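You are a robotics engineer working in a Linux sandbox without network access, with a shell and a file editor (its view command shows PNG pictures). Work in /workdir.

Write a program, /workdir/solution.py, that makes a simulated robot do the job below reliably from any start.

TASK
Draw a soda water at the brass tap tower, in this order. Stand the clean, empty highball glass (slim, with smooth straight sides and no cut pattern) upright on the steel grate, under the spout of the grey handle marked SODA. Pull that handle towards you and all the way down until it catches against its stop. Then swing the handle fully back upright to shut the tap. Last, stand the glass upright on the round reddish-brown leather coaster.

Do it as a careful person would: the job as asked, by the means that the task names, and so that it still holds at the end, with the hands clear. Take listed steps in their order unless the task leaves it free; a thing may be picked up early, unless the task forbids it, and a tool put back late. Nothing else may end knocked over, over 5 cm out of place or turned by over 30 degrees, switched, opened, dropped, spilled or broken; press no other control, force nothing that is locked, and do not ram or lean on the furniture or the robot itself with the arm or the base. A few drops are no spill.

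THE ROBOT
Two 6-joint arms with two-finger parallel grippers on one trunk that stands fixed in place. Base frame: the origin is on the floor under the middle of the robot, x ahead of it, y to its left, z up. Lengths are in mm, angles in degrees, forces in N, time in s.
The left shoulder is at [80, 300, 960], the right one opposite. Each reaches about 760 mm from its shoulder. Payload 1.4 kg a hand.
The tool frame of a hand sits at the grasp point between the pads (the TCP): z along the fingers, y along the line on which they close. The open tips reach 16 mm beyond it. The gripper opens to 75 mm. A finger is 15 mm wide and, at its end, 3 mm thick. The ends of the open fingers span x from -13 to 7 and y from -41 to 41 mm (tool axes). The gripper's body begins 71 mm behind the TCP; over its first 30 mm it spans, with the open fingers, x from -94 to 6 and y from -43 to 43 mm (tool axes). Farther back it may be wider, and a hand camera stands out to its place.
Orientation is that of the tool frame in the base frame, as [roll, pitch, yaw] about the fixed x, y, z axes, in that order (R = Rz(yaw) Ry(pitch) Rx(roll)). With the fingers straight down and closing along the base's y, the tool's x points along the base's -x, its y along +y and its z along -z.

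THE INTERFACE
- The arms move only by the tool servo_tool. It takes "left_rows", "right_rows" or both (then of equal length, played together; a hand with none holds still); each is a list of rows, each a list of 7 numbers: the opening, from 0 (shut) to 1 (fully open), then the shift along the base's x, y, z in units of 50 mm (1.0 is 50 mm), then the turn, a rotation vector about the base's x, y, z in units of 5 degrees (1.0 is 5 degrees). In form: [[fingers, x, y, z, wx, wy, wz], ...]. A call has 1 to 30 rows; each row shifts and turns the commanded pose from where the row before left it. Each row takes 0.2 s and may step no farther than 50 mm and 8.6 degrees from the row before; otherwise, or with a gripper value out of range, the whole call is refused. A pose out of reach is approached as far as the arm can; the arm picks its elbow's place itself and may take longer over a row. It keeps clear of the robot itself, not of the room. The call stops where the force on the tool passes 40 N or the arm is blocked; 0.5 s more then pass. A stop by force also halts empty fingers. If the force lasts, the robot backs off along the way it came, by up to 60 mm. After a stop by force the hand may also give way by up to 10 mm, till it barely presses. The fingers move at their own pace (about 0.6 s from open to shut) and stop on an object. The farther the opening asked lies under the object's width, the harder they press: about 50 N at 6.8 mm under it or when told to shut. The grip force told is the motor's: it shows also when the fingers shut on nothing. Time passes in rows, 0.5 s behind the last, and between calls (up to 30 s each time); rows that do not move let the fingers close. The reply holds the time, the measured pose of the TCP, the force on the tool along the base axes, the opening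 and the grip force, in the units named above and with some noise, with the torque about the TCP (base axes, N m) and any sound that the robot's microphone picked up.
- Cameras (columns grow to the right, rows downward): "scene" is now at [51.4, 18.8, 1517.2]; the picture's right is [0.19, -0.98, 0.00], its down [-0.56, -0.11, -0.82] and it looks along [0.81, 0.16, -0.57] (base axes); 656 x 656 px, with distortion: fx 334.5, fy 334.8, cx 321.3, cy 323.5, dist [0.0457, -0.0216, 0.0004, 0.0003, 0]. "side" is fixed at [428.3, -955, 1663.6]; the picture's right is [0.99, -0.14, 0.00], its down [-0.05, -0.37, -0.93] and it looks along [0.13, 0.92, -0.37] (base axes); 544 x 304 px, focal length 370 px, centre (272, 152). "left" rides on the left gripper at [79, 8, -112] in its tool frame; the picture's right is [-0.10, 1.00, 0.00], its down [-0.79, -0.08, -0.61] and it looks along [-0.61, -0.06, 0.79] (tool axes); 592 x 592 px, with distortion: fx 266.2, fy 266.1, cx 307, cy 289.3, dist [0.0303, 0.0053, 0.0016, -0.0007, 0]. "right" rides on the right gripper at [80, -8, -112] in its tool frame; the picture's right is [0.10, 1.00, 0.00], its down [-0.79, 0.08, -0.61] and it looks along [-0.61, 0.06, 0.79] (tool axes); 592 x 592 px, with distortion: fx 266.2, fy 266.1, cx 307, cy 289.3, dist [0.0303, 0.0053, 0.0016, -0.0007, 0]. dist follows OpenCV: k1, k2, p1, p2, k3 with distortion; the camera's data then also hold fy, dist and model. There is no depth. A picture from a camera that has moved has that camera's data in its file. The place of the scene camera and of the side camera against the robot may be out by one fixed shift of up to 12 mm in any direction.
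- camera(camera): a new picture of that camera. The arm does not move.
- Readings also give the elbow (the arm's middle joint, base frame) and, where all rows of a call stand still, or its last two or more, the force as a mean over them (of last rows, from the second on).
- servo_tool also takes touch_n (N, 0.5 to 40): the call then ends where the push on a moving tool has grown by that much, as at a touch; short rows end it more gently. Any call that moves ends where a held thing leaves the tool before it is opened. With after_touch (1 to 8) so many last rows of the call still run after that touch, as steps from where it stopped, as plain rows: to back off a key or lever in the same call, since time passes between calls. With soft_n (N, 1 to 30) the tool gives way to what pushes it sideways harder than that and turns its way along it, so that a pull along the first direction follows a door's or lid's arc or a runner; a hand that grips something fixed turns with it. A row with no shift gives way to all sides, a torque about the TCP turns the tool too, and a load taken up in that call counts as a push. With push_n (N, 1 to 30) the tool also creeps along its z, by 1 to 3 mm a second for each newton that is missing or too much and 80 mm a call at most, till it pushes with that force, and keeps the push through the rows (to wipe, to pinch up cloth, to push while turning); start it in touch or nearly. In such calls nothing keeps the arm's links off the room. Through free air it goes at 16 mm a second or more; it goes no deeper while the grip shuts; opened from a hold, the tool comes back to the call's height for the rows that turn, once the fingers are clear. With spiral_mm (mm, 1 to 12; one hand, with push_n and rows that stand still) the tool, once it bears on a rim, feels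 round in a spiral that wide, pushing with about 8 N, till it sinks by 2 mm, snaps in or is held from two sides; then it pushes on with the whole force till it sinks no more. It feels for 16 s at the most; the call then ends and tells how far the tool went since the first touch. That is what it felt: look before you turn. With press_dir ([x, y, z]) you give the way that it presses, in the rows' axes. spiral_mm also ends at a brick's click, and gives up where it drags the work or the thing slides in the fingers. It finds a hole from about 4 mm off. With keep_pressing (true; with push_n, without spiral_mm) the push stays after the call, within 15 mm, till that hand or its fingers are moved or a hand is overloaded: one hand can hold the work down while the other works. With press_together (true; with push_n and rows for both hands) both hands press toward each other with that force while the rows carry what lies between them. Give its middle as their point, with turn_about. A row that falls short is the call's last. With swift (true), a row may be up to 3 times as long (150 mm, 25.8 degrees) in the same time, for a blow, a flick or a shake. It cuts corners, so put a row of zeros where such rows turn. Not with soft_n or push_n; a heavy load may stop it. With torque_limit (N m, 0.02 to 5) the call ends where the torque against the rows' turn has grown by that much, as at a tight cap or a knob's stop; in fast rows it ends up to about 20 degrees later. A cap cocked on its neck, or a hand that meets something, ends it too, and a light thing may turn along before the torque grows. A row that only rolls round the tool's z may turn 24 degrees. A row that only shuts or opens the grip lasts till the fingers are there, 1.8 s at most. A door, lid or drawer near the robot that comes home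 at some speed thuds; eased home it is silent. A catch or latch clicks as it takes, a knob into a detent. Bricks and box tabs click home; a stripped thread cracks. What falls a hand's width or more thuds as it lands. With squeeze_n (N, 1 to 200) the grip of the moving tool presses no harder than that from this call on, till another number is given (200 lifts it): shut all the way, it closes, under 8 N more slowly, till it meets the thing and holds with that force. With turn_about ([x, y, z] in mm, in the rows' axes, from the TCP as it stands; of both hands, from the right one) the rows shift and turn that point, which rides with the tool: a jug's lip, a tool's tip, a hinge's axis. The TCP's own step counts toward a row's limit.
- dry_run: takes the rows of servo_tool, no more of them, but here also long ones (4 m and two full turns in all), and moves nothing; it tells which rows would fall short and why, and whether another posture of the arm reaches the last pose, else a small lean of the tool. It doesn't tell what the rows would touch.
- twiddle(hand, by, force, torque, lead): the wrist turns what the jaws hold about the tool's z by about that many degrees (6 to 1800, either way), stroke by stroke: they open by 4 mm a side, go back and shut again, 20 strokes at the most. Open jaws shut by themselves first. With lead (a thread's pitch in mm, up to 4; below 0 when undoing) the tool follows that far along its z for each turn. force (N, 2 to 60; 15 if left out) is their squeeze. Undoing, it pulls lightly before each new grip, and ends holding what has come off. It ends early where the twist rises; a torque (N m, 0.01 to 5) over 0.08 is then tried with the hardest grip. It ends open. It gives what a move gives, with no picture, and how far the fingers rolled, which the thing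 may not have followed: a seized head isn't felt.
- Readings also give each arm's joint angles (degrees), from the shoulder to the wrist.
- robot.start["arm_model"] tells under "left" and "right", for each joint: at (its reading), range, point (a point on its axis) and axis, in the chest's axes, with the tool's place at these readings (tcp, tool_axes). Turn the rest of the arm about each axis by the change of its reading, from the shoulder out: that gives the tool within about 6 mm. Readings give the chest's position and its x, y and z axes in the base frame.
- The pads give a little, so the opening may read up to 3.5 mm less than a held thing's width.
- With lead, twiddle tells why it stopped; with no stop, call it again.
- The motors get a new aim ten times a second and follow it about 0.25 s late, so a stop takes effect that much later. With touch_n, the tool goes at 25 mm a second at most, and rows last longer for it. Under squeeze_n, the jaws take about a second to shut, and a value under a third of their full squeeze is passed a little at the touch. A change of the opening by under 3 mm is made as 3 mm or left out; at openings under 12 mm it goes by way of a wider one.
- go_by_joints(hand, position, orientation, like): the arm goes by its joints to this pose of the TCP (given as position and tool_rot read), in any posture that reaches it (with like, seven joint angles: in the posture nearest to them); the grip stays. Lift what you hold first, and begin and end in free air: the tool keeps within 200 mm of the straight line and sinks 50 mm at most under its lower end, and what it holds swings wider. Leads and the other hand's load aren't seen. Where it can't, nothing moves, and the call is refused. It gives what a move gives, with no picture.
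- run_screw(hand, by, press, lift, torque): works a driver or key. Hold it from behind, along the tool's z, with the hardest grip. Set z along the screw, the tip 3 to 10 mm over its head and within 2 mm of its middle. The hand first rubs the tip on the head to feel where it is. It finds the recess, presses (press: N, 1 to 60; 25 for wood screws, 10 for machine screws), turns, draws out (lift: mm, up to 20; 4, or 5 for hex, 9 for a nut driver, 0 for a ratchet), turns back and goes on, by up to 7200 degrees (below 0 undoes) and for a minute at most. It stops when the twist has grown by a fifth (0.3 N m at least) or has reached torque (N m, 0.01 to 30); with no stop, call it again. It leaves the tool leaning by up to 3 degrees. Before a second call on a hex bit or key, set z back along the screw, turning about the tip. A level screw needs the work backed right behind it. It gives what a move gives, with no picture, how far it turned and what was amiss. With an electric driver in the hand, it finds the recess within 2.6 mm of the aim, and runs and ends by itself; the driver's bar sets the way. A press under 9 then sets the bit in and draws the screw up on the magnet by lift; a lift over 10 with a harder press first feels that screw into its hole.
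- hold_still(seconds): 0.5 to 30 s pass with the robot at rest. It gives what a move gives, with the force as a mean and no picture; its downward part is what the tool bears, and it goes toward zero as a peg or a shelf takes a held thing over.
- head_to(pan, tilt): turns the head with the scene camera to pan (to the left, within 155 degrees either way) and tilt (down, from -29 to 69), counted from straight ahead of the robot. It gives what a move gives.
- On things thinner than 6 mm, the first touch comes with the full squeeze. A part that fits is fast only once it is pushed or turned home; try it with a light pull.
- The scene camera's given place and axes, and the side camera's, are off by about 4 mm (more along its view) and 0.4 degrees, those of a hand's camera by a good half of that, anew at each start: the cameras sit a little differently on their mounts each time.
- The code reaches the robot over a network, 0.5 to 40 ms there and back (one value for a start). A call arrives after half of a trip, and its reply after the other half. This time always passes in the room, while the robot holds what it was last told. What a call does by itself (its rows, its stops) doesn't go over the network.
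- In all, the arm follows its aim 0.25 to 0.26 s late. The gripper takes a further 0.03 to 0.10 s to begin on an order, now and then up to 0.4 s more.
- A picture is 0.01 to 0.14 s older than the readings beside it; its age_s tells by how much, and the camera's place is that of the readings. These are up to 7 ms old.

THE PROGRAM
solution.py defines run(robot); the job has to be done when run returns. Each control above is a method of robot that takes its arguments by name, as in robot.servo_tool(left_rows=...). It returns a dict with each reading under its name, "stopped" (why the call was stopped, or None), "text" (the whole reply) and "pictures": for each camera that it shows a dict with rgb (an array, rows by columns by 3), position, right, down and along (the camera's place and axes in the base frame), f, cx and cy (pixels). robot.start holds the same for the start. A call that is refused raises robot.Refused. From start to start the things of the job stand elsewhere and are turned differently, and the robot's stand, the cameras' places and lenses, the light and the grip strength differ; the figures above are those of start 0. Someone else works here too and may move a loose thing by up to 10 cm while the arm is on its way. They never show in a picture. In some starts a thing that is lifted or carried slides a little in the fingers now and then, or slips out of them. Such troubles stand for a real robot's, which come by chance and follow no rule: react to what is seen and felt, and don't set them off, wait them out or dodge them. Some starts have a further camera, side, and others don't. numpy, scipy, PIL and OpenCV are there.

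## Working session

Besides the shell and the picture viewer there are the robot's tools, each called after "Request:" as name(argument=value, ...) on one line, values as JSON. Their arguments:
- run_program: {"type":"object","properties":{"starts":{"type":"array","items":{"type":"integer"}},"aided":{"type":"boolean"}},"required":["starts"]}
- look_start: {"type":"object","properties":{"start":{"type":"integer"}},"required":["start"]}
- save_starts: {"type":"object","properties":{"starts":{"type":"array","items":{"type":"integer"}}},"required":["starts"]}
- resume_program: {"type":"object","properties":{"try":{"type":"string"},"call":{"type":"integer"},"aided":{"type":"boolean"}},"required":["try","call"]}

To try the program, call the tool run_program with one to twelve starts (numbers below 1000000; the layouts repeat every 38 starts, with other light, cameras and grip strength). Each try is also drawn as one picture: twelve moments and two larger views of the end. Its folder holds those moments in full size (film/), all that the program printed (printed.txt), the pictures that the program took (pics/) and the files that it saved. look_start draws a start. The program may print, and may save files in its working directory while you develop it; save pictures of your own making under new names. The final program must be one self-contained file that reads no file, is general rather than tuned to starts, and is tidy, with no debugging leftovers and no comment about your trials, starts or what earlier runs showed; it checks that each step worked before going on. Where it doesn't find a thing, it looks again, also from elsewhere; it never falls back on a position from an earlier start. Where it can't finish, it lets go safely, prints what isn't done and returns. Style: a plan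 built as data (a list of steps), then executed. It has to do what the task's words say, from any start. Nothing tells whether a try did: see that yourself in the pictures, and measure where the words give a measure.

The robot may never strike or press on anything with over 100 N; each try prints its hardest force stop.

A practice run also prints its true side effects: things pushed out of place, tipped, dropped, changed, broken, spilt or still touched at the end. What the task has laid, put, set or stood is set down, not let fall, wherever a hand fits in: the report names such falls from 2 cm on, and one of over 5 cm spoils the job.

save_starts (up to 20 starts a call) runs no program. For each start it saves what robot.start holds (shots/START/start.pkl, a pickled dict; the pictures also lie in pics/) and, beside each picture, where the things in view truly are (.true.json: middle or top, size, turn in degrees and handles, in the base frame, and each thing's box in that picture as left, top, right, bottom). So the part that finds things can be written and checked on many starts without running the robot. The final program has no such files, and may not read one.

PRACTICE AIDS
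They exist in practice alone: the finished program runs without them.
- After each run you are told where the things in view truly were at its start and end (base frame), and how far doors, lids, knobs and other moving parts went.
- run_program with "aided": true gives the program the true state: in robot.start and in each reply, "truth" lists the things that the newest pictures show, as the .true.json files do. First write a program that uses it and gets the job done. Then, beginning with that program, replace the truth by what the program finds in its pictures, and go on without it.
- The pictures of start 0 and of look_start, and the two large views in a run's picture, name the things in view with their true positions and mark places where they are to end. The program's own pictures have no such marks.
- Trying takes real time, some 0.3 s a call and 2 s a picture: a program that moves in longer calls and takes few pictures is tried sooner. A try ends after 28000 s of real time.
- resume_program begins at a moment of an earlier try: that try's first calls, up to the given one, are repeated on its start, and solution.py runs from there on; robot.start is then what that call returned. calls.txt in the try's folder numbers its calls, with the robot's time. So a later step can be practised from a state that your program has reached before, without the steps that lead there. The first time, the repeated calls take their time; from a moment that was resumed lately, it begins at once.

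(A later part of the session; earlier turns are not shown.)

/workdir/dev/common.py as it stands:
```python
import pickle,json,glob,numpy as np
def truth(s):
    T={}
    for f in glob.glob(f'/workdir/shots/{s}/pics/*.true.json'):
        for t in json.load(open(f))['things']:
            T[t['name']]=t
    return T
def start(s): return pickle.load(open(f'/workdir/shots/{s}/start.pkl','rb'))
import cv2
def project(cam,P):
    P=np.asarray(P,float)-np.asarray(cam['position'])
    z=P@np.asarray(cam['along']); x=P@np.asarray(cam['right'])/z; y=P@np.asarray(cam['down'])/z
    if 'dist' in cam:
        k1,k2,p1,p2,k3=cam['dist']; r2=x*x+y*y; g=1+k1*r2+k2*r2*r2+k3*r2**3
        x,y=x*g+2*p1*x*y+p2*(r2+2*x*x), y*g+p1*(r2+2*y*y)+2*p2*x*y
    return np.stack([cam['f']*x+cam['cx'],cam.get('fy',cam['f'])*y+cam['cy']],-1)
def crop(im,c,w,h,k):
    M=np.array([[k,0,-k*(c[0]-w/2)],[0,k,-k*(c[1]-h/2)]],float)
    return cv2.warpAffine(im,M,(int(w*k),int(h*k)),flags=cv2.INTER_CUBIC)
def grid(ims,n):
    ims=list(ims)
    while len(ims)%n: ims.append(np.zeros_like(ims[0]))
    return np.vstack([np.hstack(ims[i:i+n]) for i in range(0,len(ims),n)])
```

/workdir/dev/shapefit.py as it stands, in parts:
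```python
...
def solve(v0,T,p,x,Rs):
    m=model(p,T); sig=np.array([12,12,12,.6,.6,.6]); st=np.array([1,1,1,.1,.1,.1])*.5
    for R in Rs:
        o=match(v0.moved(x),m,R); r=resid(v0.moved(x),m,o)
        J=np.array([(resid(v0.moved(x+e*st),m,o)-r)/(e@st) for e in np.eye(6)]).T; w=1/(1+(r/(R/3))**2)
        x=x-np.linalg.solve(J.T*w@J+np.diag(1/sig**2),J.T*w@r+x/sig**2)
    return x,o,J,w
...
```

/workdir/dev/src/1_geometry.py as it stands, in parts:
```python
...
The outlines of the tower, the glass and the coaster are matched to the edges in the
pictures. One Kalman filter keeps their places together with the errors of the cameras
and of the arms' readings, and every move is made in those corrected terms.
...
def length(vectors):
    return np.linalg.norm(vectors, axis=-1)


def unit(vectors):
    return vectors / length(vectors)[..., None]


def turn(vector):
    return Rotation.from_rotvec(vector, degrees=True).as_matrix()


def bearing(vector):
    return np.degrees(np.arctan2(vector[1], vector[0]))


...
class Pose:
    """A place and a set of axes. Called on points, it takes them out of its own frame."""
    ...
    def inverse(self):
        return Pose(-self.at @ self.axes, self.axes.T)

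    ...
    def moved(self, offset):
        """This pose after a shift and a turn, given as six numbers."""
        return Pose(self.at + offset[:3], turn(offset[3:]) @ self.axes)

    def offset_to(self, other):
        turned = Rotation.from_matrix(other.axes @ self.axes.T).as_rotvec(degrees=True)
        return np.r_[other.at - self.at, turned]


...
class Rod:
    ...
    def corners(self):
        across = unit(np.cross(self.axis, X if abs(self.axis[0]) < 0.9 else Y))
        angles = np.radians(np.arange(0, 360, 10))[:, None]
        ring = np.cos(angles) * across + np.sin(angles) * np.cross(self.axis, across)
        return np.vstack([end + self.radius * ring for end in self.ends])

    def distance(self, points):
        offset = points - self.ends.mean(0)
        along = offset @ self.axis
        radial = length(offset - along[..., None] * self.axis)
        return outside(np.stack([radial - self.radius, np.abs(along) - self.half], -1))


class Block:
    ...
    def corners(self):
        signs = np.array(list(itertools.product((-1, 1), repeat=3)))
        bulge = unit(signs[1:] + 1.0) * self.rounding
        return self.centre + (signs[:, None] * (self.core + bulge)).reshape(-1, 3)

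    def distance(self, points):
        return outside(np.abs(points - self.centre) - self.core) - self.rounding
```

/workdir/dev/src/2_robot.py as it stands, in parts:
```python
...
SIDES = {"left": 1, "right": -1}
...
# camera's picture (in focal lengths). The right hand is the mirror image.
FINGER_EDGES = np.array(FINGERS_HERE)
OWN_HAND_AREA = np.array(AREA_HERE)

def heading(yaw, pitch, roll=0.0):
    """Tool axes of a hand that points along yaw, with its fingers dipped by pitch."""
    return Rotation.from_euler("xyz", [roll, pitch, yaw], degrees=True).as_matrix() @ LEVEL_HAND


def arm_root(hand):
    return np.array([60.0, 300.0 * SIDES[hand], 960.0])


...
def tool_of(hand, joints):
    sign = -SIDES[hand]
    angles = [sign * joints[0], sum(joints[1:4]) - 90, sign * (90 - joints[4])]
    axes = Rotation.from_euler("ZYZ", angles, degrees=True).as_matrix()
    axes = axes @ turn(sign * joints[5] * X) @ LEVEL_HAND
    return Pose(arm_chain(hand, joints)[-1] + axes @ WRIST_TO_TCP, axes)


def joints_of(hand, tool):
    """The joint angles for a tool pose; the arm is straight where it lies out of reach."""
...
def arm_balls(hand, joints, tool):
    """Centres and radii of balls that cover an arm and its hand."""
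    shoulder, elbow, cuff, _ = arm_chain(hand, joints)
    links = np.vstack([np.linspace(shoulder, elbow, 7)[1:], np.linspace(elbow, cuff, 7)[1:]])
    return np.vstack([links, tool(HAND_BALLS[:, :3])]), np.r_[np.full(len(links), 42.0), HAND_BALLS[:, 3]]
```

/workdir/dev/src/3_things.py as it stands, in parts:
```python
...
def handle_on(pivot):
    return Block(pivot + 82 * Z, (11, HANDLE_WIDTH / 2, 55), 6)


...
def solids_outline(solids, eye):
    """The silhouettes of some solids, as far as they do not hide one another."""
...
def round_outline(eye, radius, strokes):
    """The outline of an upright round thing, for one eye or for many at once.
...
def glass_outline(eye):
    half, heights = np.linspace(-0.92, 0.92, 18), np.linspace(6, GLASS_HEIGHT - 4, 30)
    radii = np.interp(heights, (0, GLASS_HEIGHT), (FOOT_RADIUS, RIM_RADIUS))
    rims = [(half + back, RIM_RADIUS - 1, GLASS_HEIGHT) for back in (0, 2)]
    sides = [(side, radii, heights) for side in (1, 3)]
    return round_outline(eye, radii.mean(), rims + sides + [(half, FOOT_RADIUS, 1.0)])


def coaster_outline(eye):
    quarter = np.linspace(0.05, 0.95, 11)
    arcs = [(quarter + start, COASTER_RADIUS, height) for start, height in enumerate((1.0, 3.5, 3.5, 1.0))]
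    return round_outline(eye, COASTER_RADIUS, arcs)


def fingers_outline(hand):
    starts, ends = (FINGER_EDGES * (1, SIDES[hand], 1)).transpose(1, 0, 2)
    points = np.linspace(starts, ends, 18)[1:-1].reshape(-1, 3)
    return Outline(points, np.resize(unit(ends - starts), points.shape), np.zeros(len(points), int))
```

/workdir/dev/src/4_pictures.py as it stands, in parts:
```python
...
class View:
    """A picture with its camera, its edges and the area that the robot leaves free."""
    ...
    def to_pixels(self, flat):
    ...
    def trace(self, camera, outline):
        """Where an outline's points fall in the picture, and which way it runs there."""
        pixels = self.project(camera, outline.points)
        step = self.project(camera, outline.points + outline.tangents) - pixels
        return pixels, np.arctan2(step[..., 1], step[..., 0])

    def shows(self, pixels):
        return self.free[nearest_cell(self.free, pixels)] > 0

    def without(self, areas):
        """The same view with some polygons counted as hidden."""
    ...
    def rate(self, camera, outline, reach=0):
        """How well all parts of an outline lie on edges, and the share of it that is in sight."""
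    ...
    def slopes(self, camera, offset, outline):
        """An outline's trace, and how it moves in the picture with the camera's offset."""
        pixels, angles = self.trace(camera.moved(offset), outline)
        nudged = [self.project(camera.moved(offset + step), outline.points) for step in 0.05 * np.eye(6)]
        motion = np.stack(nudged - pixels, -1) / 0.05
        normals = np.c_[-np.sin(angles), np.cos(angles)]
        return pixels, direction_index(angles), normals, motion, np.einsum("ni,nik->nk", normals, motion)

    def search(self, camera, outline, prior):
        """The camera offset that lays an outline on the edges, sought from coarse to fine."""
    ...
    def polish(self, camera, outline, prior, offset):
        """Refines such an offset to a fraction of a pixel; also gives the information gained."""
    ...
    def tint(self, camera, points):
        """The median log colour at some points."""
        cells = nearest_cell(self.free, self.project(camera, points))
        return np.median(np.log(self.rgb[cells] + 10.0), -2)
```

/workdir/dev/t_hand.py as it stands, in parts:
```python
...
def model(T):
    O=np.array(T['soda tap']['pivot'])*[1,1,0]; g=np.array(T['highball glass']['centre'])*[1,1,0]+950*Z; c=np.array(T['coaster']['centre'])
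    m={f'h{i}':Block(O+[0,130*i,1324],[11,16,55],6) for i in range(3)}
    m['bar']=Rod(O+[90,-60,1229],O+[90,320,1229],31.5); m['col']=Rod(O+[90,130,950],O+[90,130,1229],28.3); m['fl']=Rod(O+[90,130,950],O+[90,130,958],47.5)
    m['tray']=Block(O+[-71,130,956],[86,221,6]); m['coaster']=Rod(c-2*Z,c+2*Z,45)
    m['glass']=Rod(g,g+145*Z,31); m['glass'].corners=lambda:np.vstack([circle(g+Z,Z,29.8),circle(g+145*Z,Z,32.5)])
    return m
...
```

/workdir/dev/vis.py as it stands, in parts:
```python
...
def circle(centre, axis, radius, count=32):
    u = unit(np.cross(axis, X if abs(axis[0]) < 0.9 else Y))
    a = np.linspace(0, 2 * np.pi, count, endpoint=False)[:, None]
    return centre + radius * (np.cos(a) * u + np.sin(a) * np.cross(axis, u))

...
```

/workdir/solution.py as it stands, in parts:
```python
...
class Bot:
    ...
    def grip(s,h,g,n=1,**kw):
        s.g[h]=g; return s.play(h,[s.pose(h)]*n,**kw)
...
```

```bash
cd /workdir/dev && python - <<'EOF'
s=open('src/2_robot.py').read()
s=s.replace("FINGERS_HERE","""[
    [(-10.4, -39, 16.9), (-50.8, -39, -48.9)], [(-0.4, -39, 14.8), (8.5, -39, -64)],
    [(8.5, -39, -64), (9.6, -57.2, -64)], [(9.7, -57.7, -64), (3.5, -49.1, -18)],
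    [(-11.1, 39, 12.4), (-40.3, 39, -35.9)], [(3.8, 39, 4.5), (15.3, 39, -71.5)],
    [(6.8, 46.7, -18), (8.4, 59.3, -50)], [(9.4, 5.4, -68), (9.6, 26, -68)]]""")
s=s.replace("AREA_HERE","""[
    (0.4, 1.18), (0.39, 0.97), (0.6, 0.75), (0.82, 0.41), (0.7, 0.23), (0.24, -0.15), (0.25, 0.05),
    (0.32, 0.34), (0, 0.36), (0, 0.49), (-0.26, 0.5), (-0.25, 0.02), (-0.28, -0.11), (-0.7, 0.26),
    (-0.76, 0.39), (-0.49, 0.79), (-0.35, 0.96), (-0.34, 1.18)]""")
open('src/2_robot.py','w').write(s)
EOF
cat > src/5_world.py <<'EOF'
# ---------------------------------------------------------------------------- what is believed

# The parts of the filter's state, each with its doubt at the outset.
FIRST_DOUBT = {
    "tower": (12, 12, 3),  # x, y, yaw
    "handle": (1,),  # angle from upright
    "glass": (4, 4, 0.5),  # foot, while it stands
    "coaster": (4, 4, 0.2),  # underside
    "grip": (3, 1.5, 4, 1, 4),  # the hand on the held glass, as in Grip
    "scene": (6, 6, 6, 0.4, 0.4, 0.4),  # error of the head camera's pose
    "left": (9, 9, 9, 2.5, 2.5, 2.5),  # errors of the tools' readings
    "right": (9, 9, 9, 2.5, 2.5, 2.5),
    "left mount": (1.5, 1.5, 1.5),  # errors of the hand cameras' seats
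    "right mount": (1.5, 1.5, 1.5),
}
OWNERS = np.array([name for name, doubt in FIRST_DOUBT.items() for _ in doubt])
SHAPE_DOUBT = np.diag([0.5, 0.5, 0.5, 0.12, 0.12, 0.12]) ** 2
SEEN = 0.15  # the least rating at which an outline counts as found

Grip = namedtuple("Grip", "pitch roll depth side height")
Match = namedtuple("Match", "rating in_sight world")


def grip_pose(grip):
    """The tool in the frame of the glass that it holds."""
    return Pose(grip[2:], heading(0, *grip[:2]))


class World:
    """The places of things and the errors of the robot's senses, with their covariance."""

    def __init__(self):
        self.mean = np.zeros(len(OWNERS))
        self.covariance = np.diag(np.concatenate(list(FIRST_DOUBT.values()))) ** 2
        self.known = frozenset()
        self.tap_offset = TAP_OFFSETS[0]
        self.holder = None
        self.joints, self.read_tools = {}, {}

    def __getitem__(self, name):
        return self.mean[OWNERS == name]

    def shifted(self, change):
        world = copy.copy(self)
        world.mean, world.covariance = self.mean + change, self.covariance.copy()
        return world

    def loosen(self, name, doubt):
        self.covariance[OWNERS == name, OWNERS == name] += np.square(doubt)

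    def reset(self, name, value):
        self.mean[OWNERS == name] = value
        self.covariance[OWNERS == name] = self.covariance[:, OWNERS == name] = 0
        self.loosen(name, FIRST_DOUBT[name])
        self.known |= {name}

    def take_reading(self, reply):
        """Notes where the arms are; the error of a reading drifts as its arm moves."""
        for hand in SIDES:
            axes = Rotation.from_euler("xyz", reply[hand + "_tool_rot"], degrees=True).as_matrix()
            joints = np.delete(reply[hand + "_joint angles"], 2)
            travel = np.abs(joints - self.joints.get(hand, joints)).max()
            self.loosen(hand, np.sqrt(travel / 40) * np.array([2.5, 2.5, 2.5, 0.6, 0.6, 0.6]))
            self.joints[hand], self.read_tools[hand] = joints, Pose(reply[hand + "_position"], axes)

    def joints_for(self, hand, tool):
        """The joint readings at which a tool truly has the given pose."""
        return joints_of(hand, tool @ ORIGIN.moved(self[hand]).inverse())

    def frame(self, thing):
        """The true pose of a thing or of a hand's tool."""
        if thing in SIDES:
            return self.read_tools[thing] @ ORIGIN.moved(self[thing])
        if thing == "tower":
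            x, y, yaw = self["tower"]
            return Pose((x, y, COUNTER_HEIGHT), turn(yaw * Z))
        if thing == "handle":
            return self.pivot() @ Pose((0, 0, 0), turn(-self["handle"] * Y))
        if thing == "glass" and self.holder:
            return self.frame(self.holder) @ grip_pose(self["grip"]).inverse()
        return Pose(self[thing])

    def pivot(self):
        return self.frame("tower") @ Pose((0, self.tap_offset, PIVOT_HEIGHT))

    def place(self, name):
        """Where the glass's foot belongs on the grate or on the coaster."""
        if name == "grate":
            return self.frame("tower")(np.array([-SPOUT_REACH, self.tap_offset, GRATE_HEIGHT]))
        return self["coaster"] + COASTER_HEIGHT * Z

    def grounded(self, spots, radius=0.0):
        """Spots moved to the height of the highest surface within a radius of them."""
        spots = spots * (1, 1, 0) + COUNTER_HEIGHT * Z
        rise = GRATE_HEIGHT * (TRAY.distance(self.frame("tower").inverse()(spots + Z)) < radius)
        if "coaster" in self.known:
            rise = np.maximum(rise, COASTER_HEIGHT * (length(spots - self["coaster"]) < COASTER_RADIUS + radius))
        return spots + rise[..., None] * Z

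    def solids(self, thing):
        if thing == "tower":
            fixed = [y for y in TAP_OFFSETS if y != self.tap_offset or "handle" not in self.known]
            return TOWER + [handle_on(np.array([0, y, PIVOT_HEIGHT])) for y in fixed]
        return [{"handle": handle_on(np.zeros(3)), "glass": GLASS, "coaster": COASTER}[thing]]

    def outline(self, thing, eye):
        if thing in SIDES:
            return fingers_outline(thing)
        if thing in ("tower", "handle"):
            return solids_outline(self.solids(thing), eye)
        return glass_outline(eye) if thing == "glass" else coaster_outline(eye)

    def camera(self, view, thing=None):
        """The true pose of a view's camera, in the base frame or in the frame of a thing."""
        if view.name in SIDES:
            seat = self.read_tools[view.name].inverse() @ view.pose
            pose = self.frame(view.name) @ seat.shifted(self[view.name + " mount"])
        else:
            pose = view.pose.moved(self[view.name])
        return self.frame(thing).inverse() @ pose if thing else pose

    def unhidden(self, view, thing):
        """A view without the areas where the robot or the glass may stand before a thing."""
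        if thing in SIDES:
            return view
        areas, camera = [], self.camera(view)
        for hand in SIDES:
            if hand == view.name:
                areas.append(view.to_pixels(OWN_HAND_AREA * (SIDES[hand], 1)))
                continue
            centres, radii = arm_balls(hand, self.joints[hand], self.frame(hand))
            for centre, radius in zip(camera.inverse()(centres), radii):
                if centre[2] > radius:
                    areas.append(view.project(ORIGIN, Rod(centre, 1.001 * centre, radius).corners()[:36]))
        if thing != "glass" and "glass" in self.known:
            slim = GLASS.corners() * (0.9, 0.9, 1)
            areas.append(cv2.convexHull(np.float32(view.project(self.camera(view, "glass"), slim))))
        return view.without(areas)

    def match(self, view, thing):
        """Lays a thing's outline on a picture, near where it is believed to be."""
        view, camera = self.unhidden(view, thing), self.camera(view, thing)
        nudged = [self.shifted(step).camera(view, thing) for step in 0.01 * np.eye(len(OWNERS))]
        effect = np.array([camera.offset_to(other) for other in nudged]).T / 0.01
        prior = effect @ self.covariance @ effect.T + SHAPE_DOUBT
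        offset, information = np.zeros(6), None
        for stage in ("search", "polish"):
            whole = self.outline(thing, camera.moved(offset).at)
            shown = view.shows(view.project(camera.moved(offset), whole.points))
            if shown.sum() < 12:
                return Match(0.0, 0.0, self)
            outline = Outline(*(column[shown] for column in whole))
            if stage == "search":
                offset = view.search(camera, outline, prior)
            else:
                offset, information = view.polish(camera, outline, prior, offset)
        gain = self.covariance @ effect.T @ np.linalg.inv(prior)
        world = self.shifted(gain @ offset)
        world.covariance -= gain @ (prior - np.linalg.inv(information + np.linalg.inv(prior))) @ gain.T
        return Match(*view.rate(camera.moved(offset), whole), world)

    def scan(self, view, thing):
        """Rates every spot where a thing might be; gives the spots and their ratings."""
        view, camera = self.unhidden(view, thing), self.camera(view)
        if thing == "tower":
            spots = grid((380, 860), (-400, 600), 8) + COUNTER_HEIGHT * Z
            outline = self.outline(thing, camera.at - spots.mean(0))
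        else:
            spots = self.grounded(self.frame("tower")(grid((-250, 260), (-500, 120), 4)))
            outline = self.outline(thing, camera.at - spots)
        outline = outline._replace(points=outline.points + spots[:, None])
        ratings, in_sight = view.rate(camera, outline, reach=2 if thing == "tower" else 1)
        return spots, ratings * np.sqrt(in_sight)

    def find(self, view, thing):
        """Seeks a thing anywhere in the working area."""
        spots, ratings = self.scan(view, thing)
        matches = []
        for _ in range(4):
            spot = spots[ratings.argmax()]
            ratings[length(spots - spot) < 20] = 0
            trial = self.shifted(0)
            trial.reset(thing, spot * (1, 1, 0) if thing == "tower" else spot)
            matches.append(trial.match(view, thing))
        return max(matches, key=lambda match: match.rating * np.sqrt(match.in_sight))

    def pick_grey_handle(self, view):
        """The soda handle's tint lies between those of the teal and the orange one."""
        faces = [np.linspace((-11, y, PIVOT_HEIGHT + 40), (-11, y, PIVOT_HEIGHT + 125), 15) for y in TAP_OFFSETS]
        warmth = view.tint(self.camera(view, "tower"), np.array(faces)) @ (1, 0, -1)
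        self.tap_offset = TAP_OFFSETS[np.argsort(warmth)[1]]
        self.known |= {"handle"}


EOF
cat > build.sh <<'EOF'
#!/bin/bash
# build.sh [dbg]
cd /workdir/dev; cat src/*.py > sol.py
if [ "$1" = dbg ]; then cat sol.py dbg.py > ../solution.py; elif [ "$1" = final ]; then cp sol.py ../solution.py; fi
EOF
chmod +x build.sh; ./build.sh
cat > t_find.py <<'EOF'
from common import truth,start,crop,grid as mont
from sol import *
import time,sys
np.set_printoptions(precision=1,suppress=True,linewidth=200)
rec=[]; om=World.match
def m(self,v,t):
    r=om(self,v,t); rec.append(r); return r
World.match=m
for s in range(int(sys.argv[1]),38,2):
    T=truth(s); S=start(s); t0=time.time(); w=World(); w.take_reading(S); v=View('scene',S['pictures']['scene']); o=[]
    for th,p in (('tower',T['soda tap']['pivot']),('glass',T['highball glass']['centre']),('coaster',T['coaster']['centre'])):
        rec.clear(); r=w.find(v,th); w=r.world
        oth=max([x.rating*x.in_sight**.5 for x in rec if length(x.world[th][:2]-w[th][:2])>10]+[0])
        o.append(f"{th[0]} {w[th][:2]-p[:2]} {r.rating:.2f}/{oth:.2f} s{r.in_sight:.1f}")
    w.pick_grey_handle(v)
    for h in SIDES:
        r=w.match(View(h,S['pictures'][h]),h); w=r.world; o.append(f"{w[h+' mount']} {r.rating:.2f}")
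    print(s,*o,w.tap_offset,round(w['tower'][2],1),round(time.time()-t0))
EOF
export OMP_NUM_THREADS=1; python t_find.py 0 > o0 & python t_find.py 1 > o1; wait; cat o0 o1 | sort -n
```

```text
0 t [ 3.9 -2.9] 0.34/0.17 s0.8 g [ 2.3 -4. ] 0.24/0.23 s1.0 c [-0.2 -5. ] 0.47/0.23 s1.0 [-1.3 -0.5  2.1] 0.28 [ 1.2 -1.5 -0.9] 0.30 0.0 0.5 5
1 t [ 4.9 -4.4] 0.33/0.31 s0.9 g [ 2.3 -7.9] 0.25/0.17 s1.0 c [-0.6 -7.7] 0.45/0.21 s0.4 [-1.6  1.6  0.5] 0.27 [-1.2 -1.9 -2.6] 0.30 0.0 1.0 6
2 t [14.7 -0.9] 0.34/0.31 s0.9 g [ 9.4 -1.9] 0.33/0.19 s1.0 c [ 6.3 -1.4] 0.38/0.18 s1.0 [-1.5 -1.3 -3.9] 0.28 [ 0.9 -1.4  1. ] 0.31 0.0 0.7 5
3 t [15.7 -1.9] 0.33/0.30 s0.9 g [10.5 -3.6] 0.29/0.18 s1.0 c [ 5.1 -3. ] 0.41/0.38 s1.0 [-0.7 -0.  -2.4] 0.29 [-1.6 -2.1 -2.7] 0.31 0.0 0.6 4
4 t [-6.7 -5. ] 0.33/0.18 s0.9 g [-3.2 -6.3] 0.21/0.19 s1.0 c [-9.9 -4.1] 0.38/0.34 s1.0 [-0.1 -1.4 -2.2] 0.24 [-2.8 -1.4 -0.4] 0.31 0.0 0.0 3
5 t [8.3 1.2] 0.34/0.18 s0.9 g [ 8.5 -0.7] 0.27/0.22 s1.0 c [ 0.4 -2.4] 0.45/0.42 s1.0 [-1.4  0.1 -4.3] 0.27 [-0.5  0.1 -1.9] 0.29 0.0 0.9 4
6 t [1.5 6.6] 0.35/0.33 s0.9 g [-1.1  3.7] 0.22/0.18 s1.0 c [-15.4   6.3] 0.44/0.38 s0.8 [-1.9  0.9 -0.1] 0.27 [-1.   0.7  0.5] 0.28 0.0 1.2 4
7 t [7.2 2.5] 0.34/0.18 s0.9 g [3.6 1.8] 0.36/0.32 s1.0 c [1.7 2. ] 0.44/0.43 s1.0 [-0.4  2.6 -1.6] 0.25 [ 0.6 -0.7 -3.9] 0.25 0.0 1.3 4
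8 t [ 2.3 14.1] 0.36/0.34 s0.9 g [ 0.5 11. ] 0.40/0.16 s1.0 c [-0.9 12.9] 0.43/0.19 s1.0 [ 0.7  3.8 -4. ] 0.28 [-0.4  0.2 -0.8] 0.34 0.0 1.2 4
9 t [1.7 0.9] 0.33/0.32 s0.9 g [-0.3 -0.7] 0.28/0.17 s1.0 c [ 21.3 318.7] 0.19/0.18 s1.0 [ 0.5 -0.2 -3.4] 0.25 [ 1.3 -1.3  0.1] 0.30 0.0 0.3 3
10 t [-2.2 -2.5] 0.35/0.33 s0.9 g [-0.7 -3.2] 0.24/0.17 s1.0 c [-3.7 -2.1] 0.37/0.33 s1.0 [0.1 0.7 0.4] 0.28 [ 0.4  1.  -3.2] 0.26 0.0 0.2 3
11 t [ 9.2 -2.3] 0.34/0.31 s0.9 g [ 0.8 -2.6] 0.27/0.18 s1.0 c [-0.7 -3.3] 0.44/0.21 s0.5 [ 0.8 -1.7 -2.3] 0.26 [-0.9  0.6 -3.6] 0.26 0.0 0.7 3
12 t [14.5  5.2] 0.33/0.32 s0.9 g [16.2  3.8] 0.32/0.27 s1.0 c [11.2  5.4] 0.33/0.19 s1.0 [-0.2 -0.2 -1.8] 0.26 [-1.2 -1.9 -1.2] 0.34 0.0 0.8 4
13 t [3.6 3.5] 0.33/0.20 s0.9 g [2.1 0.9] 0.35/0.19 s1.0 c [-6.2 -2.8] 0.44/0.20 s0.3 [ 1.6  3.  -3.5] 0.27 [-1.1  2.7 -0. ] 0.27 0.0 0.9 4
14 t [ 9.4 -3. ] 0.34/0.18 s0.9 g [ 4.6 -5.8] 0.30/0.19 s1.0 c [-1.5 -4.5] 0.50/0.49 s1.0 [ 1.6 -0.4 -3. ] 0.26 [ 0.1 -0.1 -0.6] 0.27 0.0 1.1 3
15 t [10.8  6.7] 0.35/0.32 s0.9 g [8.  3.7] 0.36/0.18 s1.0 c [8.1 2.8] 0.42/0.20 s1.0 [-3.3  1.6  0.8] 0.29 [ 1.  -1.1 -0.5] 0.32 0.0 1.0 5
16 t [6.3 8. ] 0.33/0.31 s0.9 g [3.2 5.6] 0.41/0.19 s1.0 c [-0.9  4.9] 0.51/0.20 s1.0 [-1.   0.7 -3.4] 0.27 [-1.7  1.2  1.7] 0.30 0.0 1.1 4
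17 t [ 12.9 -15. ] 0.35/0.20 s0.9 g [  5.8 -13.4] 0.26/0.18 s1.0 c [  8.3 -15.9] 0.42/0.19 s0.8 [ 2.5  1.9 -3. ] 0.28 [-0.6  0.5  1.6] 0.27 0.0 0.5 3
18 t [-1.9 -5.6] 0.32/0.29 s0.8 g [-3.5 -3.1] 0.30/0.29 s1.0 c [-4.1 -4.2] 0.39/0.24 s1.0 [-0.   1.6 -1.6] 0.26 [-0.5  0.6  1.3] 0.30 0.0 -0.1 4
19 t [ 9.3 -4.2] 0.34/0.32 s0.9 g [ 5.2 -6.1] 0.22/0.18 s1.0 c [ 3.9 -4.6] 0.41/0.21 s1.0 [-1.  -0.3 -2.7] 0.30 [ 1.1 -1.1 -1.5] 0.32 0.0 1.0 3
20 t [-7.3  5.7] 0.35/0.33 s0.9 g [-6.9  6.7] 0.20/0.17 s1.0 c [-9.3  7.7] 0.50/0.50 s1.0 [-0.2 -1.2  0.1] 0.29 [ 0.9  0.1 -2.5] 0.30 0.0 0.7 4
21 t [ 7.8 -2.7] 0.35/0.20 s0.9 g [17.2 -8.1] 0.24/0.23 s1.0 c [15.2 -6.7] 0.46/0.20 s1.0 [-1.8 -0.3 -1.5] 0.30 [ 1.8 -2.8 -2.9] 0.31 0.0 0.8 5
22 t [8.4 3. ] 0.33/0.30 s0.8 g [6.3 1.7] 0.39/0.38 s1.0 c [ 4.4 -1.9] 0.43/0.20 s0.8 [-2.7  1.   1.6] 0.25 [-0.2 -0.6  0.8] 0.30 0.0 0.4 4
23 t [-1.9 -5.7] 0.36/0.20 s0.9 g [ 0.7 -5.3] 0.35/0.18 s1.0 c [-4.9 -5.1] 0.39/0.18 s1.0 [-2.   0.2 -0.3] 0.29 [ 1.3 -1.9  0.6] 0.29 0.0 -0.0 4
24 t [5.3 2.6] 0.33/0.30 s0.9 g [-4.   1.8] 0.28/0.19 s1.0 c [-6.4  2. ] 0.41/0.35 s1.0 [-3.  -0.2  2. ] 0.28 [-0.3 -1.8 -1. ] 0.30 0.0 1.0 4
25 t [6.7 0.5] 0.32/0.20 s0.7 g [9.1 0. ] 0.21/0.12 s1.0 c [ 6.5 -2.4] 0.34/0.28 s1.0 [-4.2  0.6  2. ] 0.30 [-0.3  1.7 -3.8] 0.27 0.0 -0.1 4
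26 t [8.  2.8] 0.35/0.19 s0.9 g [2.4 0.2] 0.24/0.16 s1.0 c [2.  2.6] 0.47/0.21 s1.0 [-0.7  1.5 -0.5] 0.25 [ 2.  -0.7 -1.8] 0.29 0.0 1.1 4
27 t [3.5 1.1] 0.34/0.20 s0.9 g [4.3 0.1] 0.37/0.17 s1.0 c [ 2.9 -0.1] 0.33/0.17 s1.0 [-1.8 -0.1  2.2] 0.28 [ 3.1 -0.6 -2.3] 0.29 0.0 0.7 5
28 t [1.2 5.9] 0.34/0.19 s0.9 g [-5.5  2.8] 0.27/0.17 s1.0 c [-6.2  3.8] 0.46/0.19 s1.0 [-2.2  1.1  1.5] 0.28 [ 1.4 -1.5 -1.9] 0.32 0.0 1.1 5
29 t [6.2 4.5] 0.34/0.19 s0.9 g [4.3 3.9] 0.35/0.19 s1.0 c [1.7 4.6] 0.40/0.19 s1.0 [-2.  -1.1 -0.3] 0.28 [ 0.7 -1.4 -3.7] 0.30 0.0 1.1 4
30 t [ 2.8 -4.4] 0.37/0.33 s0.9 g [ 2.  -5.3] 0.38/0.19 s1.0 c [ 0.2 -5.2] 0.47/0.21 s1.0 [-3.6 -1.8  0.2] 0.27 [ 0.3  0.5 -3. ] 0.31 0.0 0.2 4
31 t [ 6.  -4.2] 0.34/0.19 s0.9 g [ 2.2 -8.5] 0.31/0.25 s1.0 c [-4.8 -8.2] 0.51/0.19 s1.0 [-1.8  0.7 -3. ] 0.29 [-1.   1.   1.5] 0.29 0.0 0.8 6
32 t [ 2.9 -2.8] 0.38/0.21 s0.9 g [ 2.5 -2.7] 0.22/0.19 s1.0 c [ 3.2 -0.4] 0.45/0.18 s1.0 [-3.   0.1 -3.1] 0.29 [ 0.2 -0.3 -0.6] 0.30 0.0 0.2 5
33 t [11.1  2.6] 0.35/0.19 s0.9 g [ 9.1 -1.2] 0.18/0.17 s1.0 c [7.4 2.2] 0.46/0.19 s0.7 [ 0.   1.3 -3.1] 0.31 [-0.9 -0.7 -1.5] 0.30 0.0 1.1 4
34 t [7.7 0.3] 0.34/0.19 s0.9 g [-0.6 -1.2] 0.25/0.20 s1.0 c [ 2.1 -0.8] 0.48/0.20 s1.0 [-2.6  1.6  3.4] 0.24 [ 1.5 -1.3  0.7] 0.33 0.0 0.8 4
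35 t [-3.7 -5. ] 0.32/0.29 s0.8 g [ 2.2 -4.8] 0.32/0.32 s1.0 c [-2.4 -6.9] 0.39/0.22 s1.0 [-0.2 -0.2 -1.8] 0.29 [ 0.2 -0.9 -3.2] 0.28 0.0 0.3 4
36 t [11.2 -9.8] 0.35/0.21 s0.9 g [ 1.8 -9.7] 0.30/0.27 s1.0 c [  4.5 -11.1] 0.45/0.18 s1.0 [-1.  -0.  -2.2] 0.30 [ 0.3  1.3 -1.4] 0.30 0.0 0.4 3
37 t [13.   6.7] 0.33/0.31 s0.9 g [9.2 4.1] 0.18/0.17 s1.0 c [3.3 5.6] 0.43/0.19 s1.0 [-3.9  1.4  1.8] 0.27 [ 0.9 -1.3  1.1] 0.30 0.0 1.1 6
```

```bash
cd /workdir/dev && cat > ov.py <<'EOF'
import cv2,numpy as np
def overlay(w,v,box,k,things=('tower','handle','glass','coaster'),gamma=.7):
    x0,y0,x1,y1=box
    im=(255*(v.rgb[y0:y1,x0:x1,::-1]/255.)**gamma).astype(np.uint8); im=cv2.resize(im,None,fx=k,fy=k,interpolation=cv2.INTER_CUBIC if k>=1 else cv2.INTER_AREA)
    for t in things:
        if t not in w.known and t not in ('left','right'): continue
        c=w.camera(v,t); o=w.outline(t,c.at); px=v.project(c,o.points); sh=w.unhidden(v,t).shows(px)
        for p in px[sh]: cv2.circle(im,tuple(int(x) for x in np.rint(((p-[x0,y0]+.5)*k-.5)*16)),20,{'glass':(0,255,0),'coaster':(255,255,0)}.get(t,(255,0,255)),-1,cv2.LINE_AA,4)
    return im
EOF
python - <<'EOF'
from common import truth,start,grid as mont
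from sol import *
from ov import overlay
ims=[]
for s in (3,37):
    S=start(s); w=World(); w.take_reading(S); v=View('scene',S['pictures']['scene'])
    for th in ('tower','glass','coaster'): w=w.find(v,th).world; print(w['scene'].round(1),np.sqrt(np.diag(w.covariance))[OWNERS=='scene'].round(1))
    c=v.project(w.camera(v,'tower'),np.array([0,50,200.])).astype(int); x0=max(0,c[0]-170)
    ims.append(overlay(w,v,(x0,c[1]-130,x0+310,c[1]+150),3))
cv2.imwrite('m.png',mont(ims,2))
EOF
```

```text
[ 1.6  2.   1.4  0.2 -0.2  0.1] [5.4 5.4 3.2 0.2 0.3 0.4]
[ 0.8  2.2  2.1  0.2 -0.1  0.1] [3.8 4.  3.  0.2 0.3 0.4]
[ 0.4  2.4  2.   0.2 -0.1  0.1] [3.6 3.9 3.  0.2 0.2 0.3]
[ 0.3  1.8  2.9  0.1 -0.1  0.1] [5.4 5.4 3.2 0.2 0.3 0.4]
[-0.9  1.8  3.5  0.1 -0.1  0. ] [3.9 4.1 3.  0.2 0.3 0.4]
[-0.7  2.   3.5  0.1 -0.1  0.1] [3.6 3.9 3.  0.2 0.2 0.3]
```

View /workdir/dev/m.png

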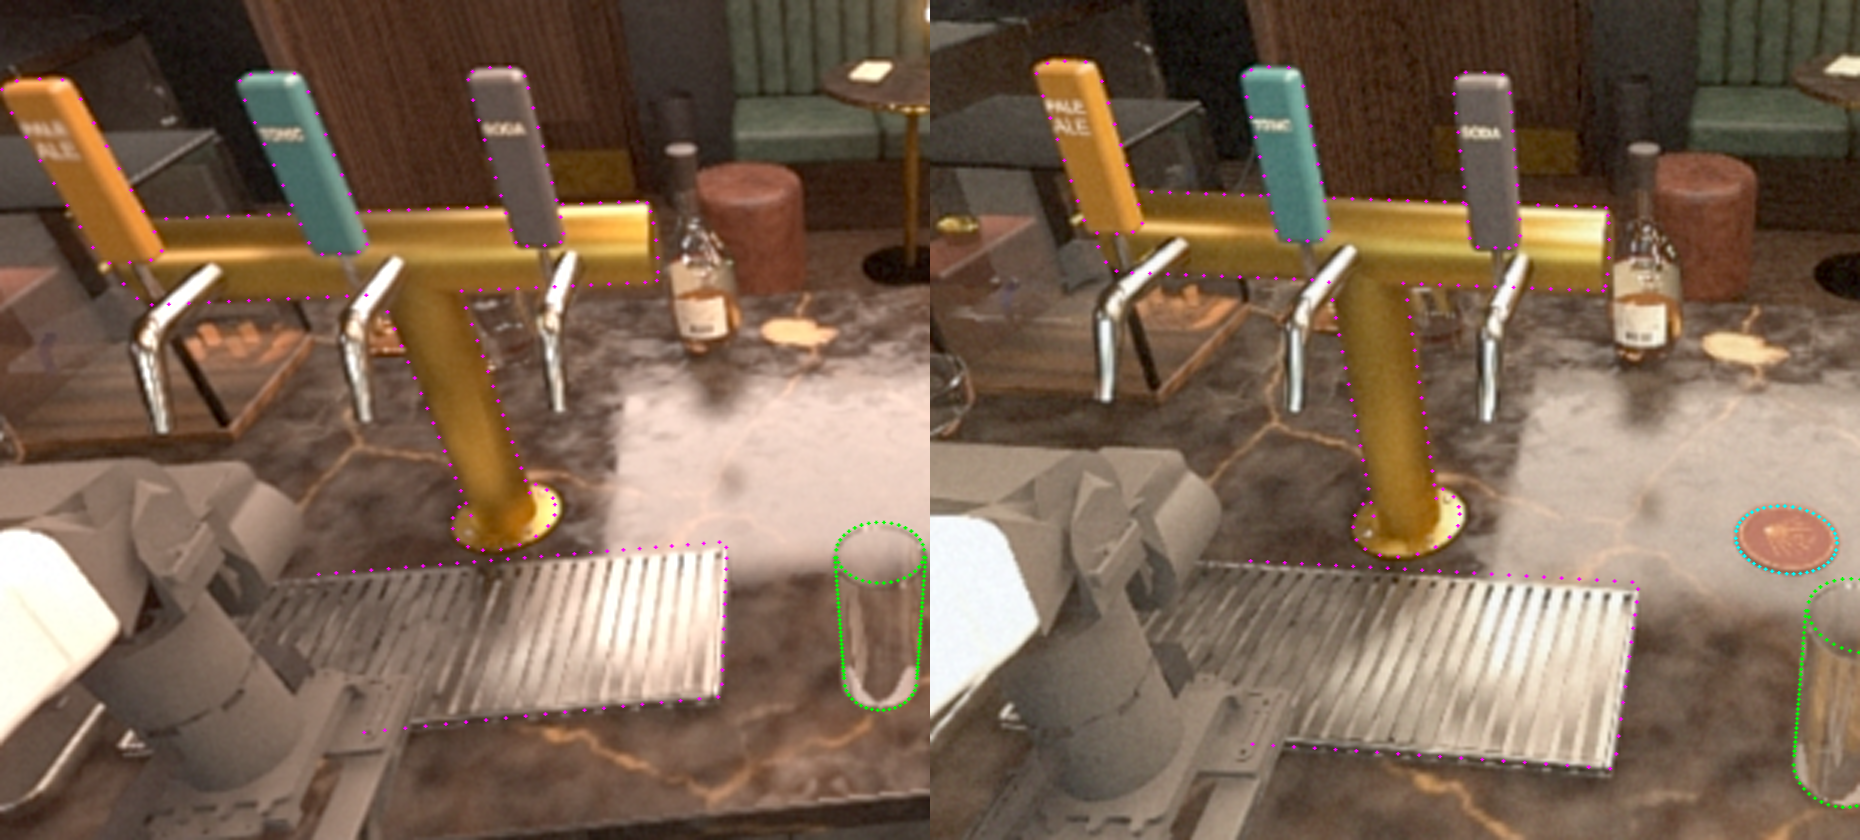

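```bash
cd /workdir/dev && cat > shape2.py <<'EOF'
from common import truth,start,pickle,grid as mont
import sol,sys
from sol import *
from ov import overlay
np.set_printoptions(precision=1,suppress=True,linewidth=200)
P=dict(hx=11,hy=16,hh=55,hz=82,hr=6,bx=90,bz=279,br=31.5,bh=190,cr=28.4,fr=47,fh=10,tx0=-160,tx1=10,tw=220,sr=8,sz=280,sb=-38,sx=-69,st=224,gf=29.6,gr=32.5,gw=1,gh=145,gb=29.6,gz=1,kr=45,k0=1,k1=3.5)
def setp(P):
    g=lambda k:P[k]
    sol.handle_on=lambda p:Block(p+g('hz')*Z,(g('hx'),g('hy'),g('hh')),g('hr'))
    sol.TOWER=[Block(((g('tx0')+g('tx1'))/2,130,11.8),((g('tx1')-g('tx0'))/2,g('tw'),.2)),Rod((g('bx'),130-g('bh'),g('bz')),(g('bx'),130+g('bh'),g('bz')),g('br')),Rod((g('bx'),130,0),(g('bx'),130,279),g('cr')),Rod((g('bx'),130,0),(g('bx'),130,g('fh')),g('fr'))]+[r for y in TAP_OFFSETS for r in (Rod((65,y,g('sz')),(g('sb'),y,g('sz')),g('sr')),Rod((g('sb'),y,g('sz')),(g('sx'),y,g('st')),g('sr')))]
    def go(eye):
        half, heights = np.linspace(-0.92, 0.92, 18), np.linspace(6, 141, 30)
        radii = np.interp(heights, (0, 145), (g('gf'), g('gr')))
        return round_outline(eye, 31, [(half + b, g('gr')-g('gw'), g('gh')) for b in (0, 2)]+[(s, radii, heights) for s in (1, 3)]+[(half, g('gb'), g('gz'))])
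    sol.glass_outline=go
    sol.coaster_outline=lambda eye:round_outline(eye,45,[(np.linspace(.05,.95,11)+s,g('kr'),g(h)) for s,h in enumerate(('k0','k1','k1','k0'))])
def trueworld(T,r):
    w=World(); w.take_reading(r); w.reset('tower',[*T['soda tap']['pivot'][:2],0]); w.reset('glass',[*T['highball glass']['centre'][:2],T['highball glass']['foot_top_z'][0]]); w.reset('coaster',[*T['coaster']['centre'][:2],950])
    for k in('tower','glass','coaster'): w.covariance[OWNERS==k,OWNERS==k]=[.05,.05,1e-4]
    return w
def data():
    for s in range(38): S=start(s); yield truth(s),S,'scene',S['pictures']['scene']
    for s in (0,2,6,14,19,25,31,34):
        for tag,r,mv in pickle.load(open(f'../runs/006_start{s}/log.pkl','rb')):
            if tag in SIDES: yield truth(s),mv,tag,r['pictures'][tag]
def resid(w,v,t):
    c=w.camera(v,t); o=w.outline(t,c.at); sh=w.unhidden(v,t).shows(v.project(c,o.points)); o=Outline(*(x[sh] for x in o))
    if sh.sum()<5: return None
    px,lay,n,_,ac=v.slopes(c,np.zeros(6),o); st=np.arange(-5,5.1,.5); L=px[:,None]+n[:,None]*st[:,None]
    pr=map_coordinates(v.edges,np.broadcast_arrays(lay[:,None],L[...,1],L[...,0]),order=1); pk=np.argmax(pr*np.exp(-(st/1.8)**2/8),1); ms=pr**3*(abs(st-st[pk,None])<=1.5)+1e-9; miss=ms@st/ms.sum(1)
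    wt=(pr[np.arange(len(pk)),pk]/(1+(miss/1.8)**2/2))**2
    return c,px,n,ac,miss,wt
if __name__=='__main__':
  W={}; keys=list(P); P0=dict(P)
  for it in range(4):
    A=np.eye(len(P))*.3; b=np.array([P0[k]-P[k] for k in keys])*.3; R=[]
    for i,(T,r,name,pic) in enumerate(data()):
        setp(P); v=View(name,pic); w=trueworld(T,r)
        if i in W: w.mean[OWNERS==name]=W[i]; w.covariance[OWNERS==name,OWNERS==name]=np.array([3,3,3,.4,.4,.4])**2
        rr=[]
        for t in('tower','coaster','glass'): m=w.match(v,t); rr.append(m.rating); w=m.world if m.rating>.12 else w
        R.append(rr)
        if name!='scene': W[i]=w[name]
        if rr[0]<.2: continue
        J=[];ms=[];wt=[]
        for t in('tower','coaster','glass'):
            setp(P); x=resid(w,v,t)
            if x is None: continue
            c,px,n,ac,m_,w_=x; S=np.zeros((len(px),len(P)))
            for j,k in enumerate(keys):
                if {'g':'glass','k':'coaster'}.get(k[0],'tower')!=t: continue
                setp({**P,k:P[k]+.5}); q,an=v.trace(c,w.outline(t,c.at)); n2=np.c_[-np.sin(an),np.cos(an)]; near=(length(px[:,None]-q)+20*(1-n@n2.T)).argmin(1)
                S[:,j]=np.sum((q[near]-px)*unit(n+n2[near]+1e-9),1)/.5*(length(q[near]-px)<3)
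            J.append(np.c_[ac,S]);ms.append(m_);wt.append(w_)
        J=np.vstack(J);ms=np.concatenate(ms);wt=np.concatenate(wt); H=J.T*wt@J; g=J.T@(wt*ms)
        F=1/np.array([4,4,4,.3,.3,.3] if name=='scene' else [9,9,9,3,3,3])**2; H[:6,:6]+=np.diag(F)
        if name=='scene': g[:6]-=F*w['scene']
        K=H[6:,:6]@np.linalg.inv(H[:6,:6]); A+=H[6:,6:]-K@H[:6,6:]; b+=g[6:]-K@g[:6]
    d=np.linalg.solve(A,b)*1.3
    P={k:round(float(P[k]+x),2) for k,x in zip(keys,d)}; R=np.array(R); print(P,R[:38].mean(0)*100,R[38:].mean(0)*100,np.sort(R[38:,0])[:8]*100,flush=True)
  pickle.dump((P,W),open('shape2.pkl','wb'))
EOF
timeout 3000 python shape2.py > shape2.out 2>&1; cat shape2.out
```

```text
Still running in the background as job /tmp/bash_jobs.1000/45c1a7b55828 (pid 2475).
```

```bash
cd /workdir/dev && cat > src/6_planning.py <<'EOF'
# ---------------------------------------------------------------------------- choosing the moves

# Ways to hold the glass, the best first; the later ones reach farther.
GRIPS = [Grip(pitch, 0, depth, 0, height) for pitch, depth, height in
         [(17, 8, 100), (12, 8, 106), (6, 8, 116), (0, 6, 124), (0, 0, 124)]]
TWISTS = (0, 12, -12, 24, -24, 36, -36)  # of the hand against the arm's own direction
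STAND_OFFS = (130.0, 65.0, 0.0)  # the hand's distances from a grasp on its way in
CARRY_HEIGHT = 16.0
LEAST_GAP, AMPLE_GAP = 6.0, 22.0

Stance = namedtuple("Stance", "cost hand grip foot yaw")
Leg = namedtuple("Leg", "cost start end stops")
NO_LEG = Leg(np.inf, None, None, [])


def cheapest(options):
    return min(options, key=lambda option: option.cost)


def holding_pose(foot, yaw, grip):
    """The tool pose with which the glass is upright at the given place."""
    return Pose(foot, turn(yaw * Z)) @ grip_pose(grip)


def backed_off(tool, distance):
    """A tool pose drawn back on the level, and a little raised once it is well away."""
    return tool.shifted(-distance * unit(tool.axes[:, 2] * (1, 1, 0)) + max(distance - 70, 0) / 3 * Z)


def rest_joints(hand):
    return joints_of(hand, Pose(arm_root(hand) + (250, 0, 215), heading(-15 * SIDES[hand], 30)))


def swung_to(hand, joints):
    """The folded arm, turned towards where it is to reach."""
    return np.r_[joints[0], rest_joints(hand)[1:]]


def posture_cost(world, hand, postures):
    """Grows as the arm comes near to something or to its full stretch; infinite if it cannot be."""
    if not all(map(within_limits, postures)):
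        return np.inf
    error = ORIGIN.moved(world[hand])
    centres, radii = zip(*(arm_balls(hand, joints, tool_of(hand, joints) @ error) for joints in postures))
    centres = world.frame("tower").inverse()(np.array(centres))
    gap = min(np.min(solid.distance(centres) - radii) for solid in world.solids("tower") + SURROUNDINGS)
    stretch = max(0, 34 - min(joints[2] for joints in postures)) / 25
    return stretch + max(0, AMPLE_GAP - gap) / 10 if gap > LEAST_GAP else np.inf


def approach_cost(world, hand, tool, afterwards):
    """The cost of reaching a grasp from the rest, and of some poses that follow it."""
    poses = [backed_off(tool, distance) for distance in STAND_OFFS] + afterwards
    postures = [world.joints_for(hand, pose) for pose in poses]
    return posture_cost(world, hand, postures + list(np.linspace(swung_to(hand, postures[0]), postures[0], 6)))


def best_stance(world, hand, grip, foot):
    """From which side a hand best holds the glass at a place."""
    best = Stance(np.inf, hand, grip, foot, 0)
    for twist in TWISTS:
        if abs(twist) / 100 < best.cost:
            yaw = bearing(foot - arm_root(hand)) + twist
            tool = holding_pose(foot, yaw, grip)
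            cost = abs(twist) / 100 + approach_cost(world, hand, tool, [tool.shifted(CARRY_HEIGHT * Z)])
            best = cheapest([best, Stance(cost, hand, grip, foot, yaw)])
    return best


def best_leg(world, start, goal):
    """The way to carry the glass from a stance to a goal: straight, or bowed towards the robot."""
    end = best_stance(world, start.hand, start.grip, goal) if start.cost < np.inf else start
    best = NO_LEG
    for bow in (0, 40, 80, 130):
        cost = start.cost + end.cost + bow / 200
        if cost < best.cost:
            shares = np.linspace(0, 1, int((length(goal - start.foot) + bow) / 25) + 2)
            feet = start.foot + np.outer(shares, goal - start.foot) - np.outer(np.sin(np.pi * shares), bow * X)
            feet = world.grounded(feet, FOOT_RADIUS + 35) + CARRY_HEIGHT * Z
            stops = list(zip(feet, start.yaw + shares * (end.yaw - start.yaw)))
            postures = [world.joints_for(start.hand, holding_pose(*stop, start.grip)) for stop in stops]
            best = cheapest([best, Leg(cost + posture_cost(world, start.hand, postures), start, end, stops)])
    return best


def pick_up_stances(world, foot):
    stances = [(rank, best_stance(world, hand, grip, foot)) for hand in SIDES for rank, grip in enumerate(GRIPS)]
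    return [stance._replace(cost=stance.cost + 1.5 + 0.2 * rank) for rank, stance in stances]


def level_spots(world, spots):
    """Those spots where the glass would stand on the bare counter, clear of the tray and the coaster."""
    spots = world.grounded(spots, FOOT_RADIUS + 25)
    return spots[spots[:, 2] == COUNTER_HEIGHT]


def next_leg(world, goal):
    """The carry to make now: to the goal, or to a spot from which another grip gets there."""
    if world.holder:
        glass = world.frame("glass")
        starts = [Stance(0, world.holder, Grip(*world["grip"]), glass.at, bearing(glass.axes[:, 0]))]
    else:
        starts = pick_up_stances(world, world["glass"])
    best = cheapest(best_leg(world, start, goal) for start in starts)
    if best.cost > cheapest(starts).cost + 1.5:
        for spot in level_spots(world, world.frame("tower")(grid((-150, 0), (-290, -150), 65))):
            first = cheapest(best_leg(world, start, spot) for start in starts)
            if first.cost + 1.5 < best.cost and length(spot - first.start.foot) > 30:
                second = cheapest(best_leg(world, start, goal) for start in pick_up_stances(world, spot))
                detour = (length(spot - first.start.foot) + length(goal - spot)) / 2000
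                best = cheapest([best, first._replace(cost=first.cost + second.cost + detour)])
    return best


def swung(world, tool, angle):
    """A tool pose carried round the handle's pivot, with its axes kept."""
    pivot = world.pivot()
    return Pose(pivot(turn(-angle * Y) @ pivot.inverse()(tool.at)), tool.axes)


def handle_grasp(world):
    """The hand for the handle, and its tool pose in the frame of the pivot."""
    options = []
    for hand, pitch, height in itertools.product(SIDES, (-6, -12, -18), (115, 105, 95)):
        grasp = Pose((2, 0, height), heading(0, pitch))
        tool = world.pivot() @ grasp
        arc = [swung(world, tool, angle) for angle in np.linspace(-4, TAP_TRAVEL + 8, 5)]
        options.append((approach_cost(world, hand, tool, arc) - height / 100, hand, grasp))
    cost, hand, grasp = min(options, key=lambda option: option[0])
    return (hand, grasp) if cost < np.inf else (None, None)


EOF
cat shape2.out
```

```text
{'hx': 10.87, 'hy': 15.92, 'hh': 54.92, 'hz': 82.62, 'hr': 5.57, 'bx': 89.45, 'bz': 279.33, 'br': 32.12, 'bh': 189.22, 'cr': 29.44, 'fr': 45.8, 'fh': 9.97, 'tx0': -158.3, 'tx1': 11.45, 'tw': 219.6, 'sr': 7.68, 'sz': 280.75, 'sb': -35.28, 'sx': -67.22, 'st': 224.44, 'gf': 29.63, 'gr': 32.46, 'gw': 0.71, 'gh': 145.44, 'gb': 28.14, 'gz': 0.71, 'kr': 45.77, 'k0': 2.61, 'k1': 3.56} [33.4 41.6 28.5] [32.6 19.1 18.5] [ 0.  23.  23.9 24.7 25.4 25.5 25.6 25.6]
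{'hx': 10.73, 'hy': 15.89, 'hh': 54.78, 'hz': 83.05, 'hr': 5.27, 'bx': 89.28, 'bz': 279.83, 'br': 32.15, 'bh': 189.2, 'cr': 29.76, 'fr': 45.05, 'fh': 10.07, 'tx0': -157.13, 'tx1': 12.61, 'tw': 219.26, 'sr': 7.33, 'sz': 281.59, 'sb': -33.34, 'sx': -65.93, 'st': 224.78, 'gf': 29.7, 'gr': 32.48, 'gw': 0.61, 'gh': 145.9, 'gb': 27.52, 'gz': 0.69, 'kr': 45.7, 'k0': 3.27, 'k1': 3.99} [33.9 41.7 29.4] [34.3 20.4 18.9] [ 0.  25.9 26.2 26.6 27.  27.2 27.5 27.5]
{'hx': 10.66, 'hy': 15.87, 'hh': 54.71, 'hz': 83.46, 'hr': 5.12, 'bx': 89.27, 'bz': 280.27, 'br': 32.16, 'bh': 189.14, 'cr': 29.81, 'fr': 44.6, 'fh': 10.48, 'tx0': -156.4, 'tx1': 13.8, 'tw': 219.01, 'sr': 6.94, 'sz': 282.53, 'sb': -31.38, 'sx': -65.13, 'st': 225.19, 'gf': 29.69, 'gr': 32.49, 'gw': 0.55, 'gh': 146.45, 'gb': 27.01, 'gz': 0.83, 'kr': 45.57, 'k0': 3.73, 'k1': 4.54} [34.2 41.8 29.4] [34.8 20.6 19.2] [ 0.  26.  26.6 26.9 27.3 27.3 27.5 27.9]
```

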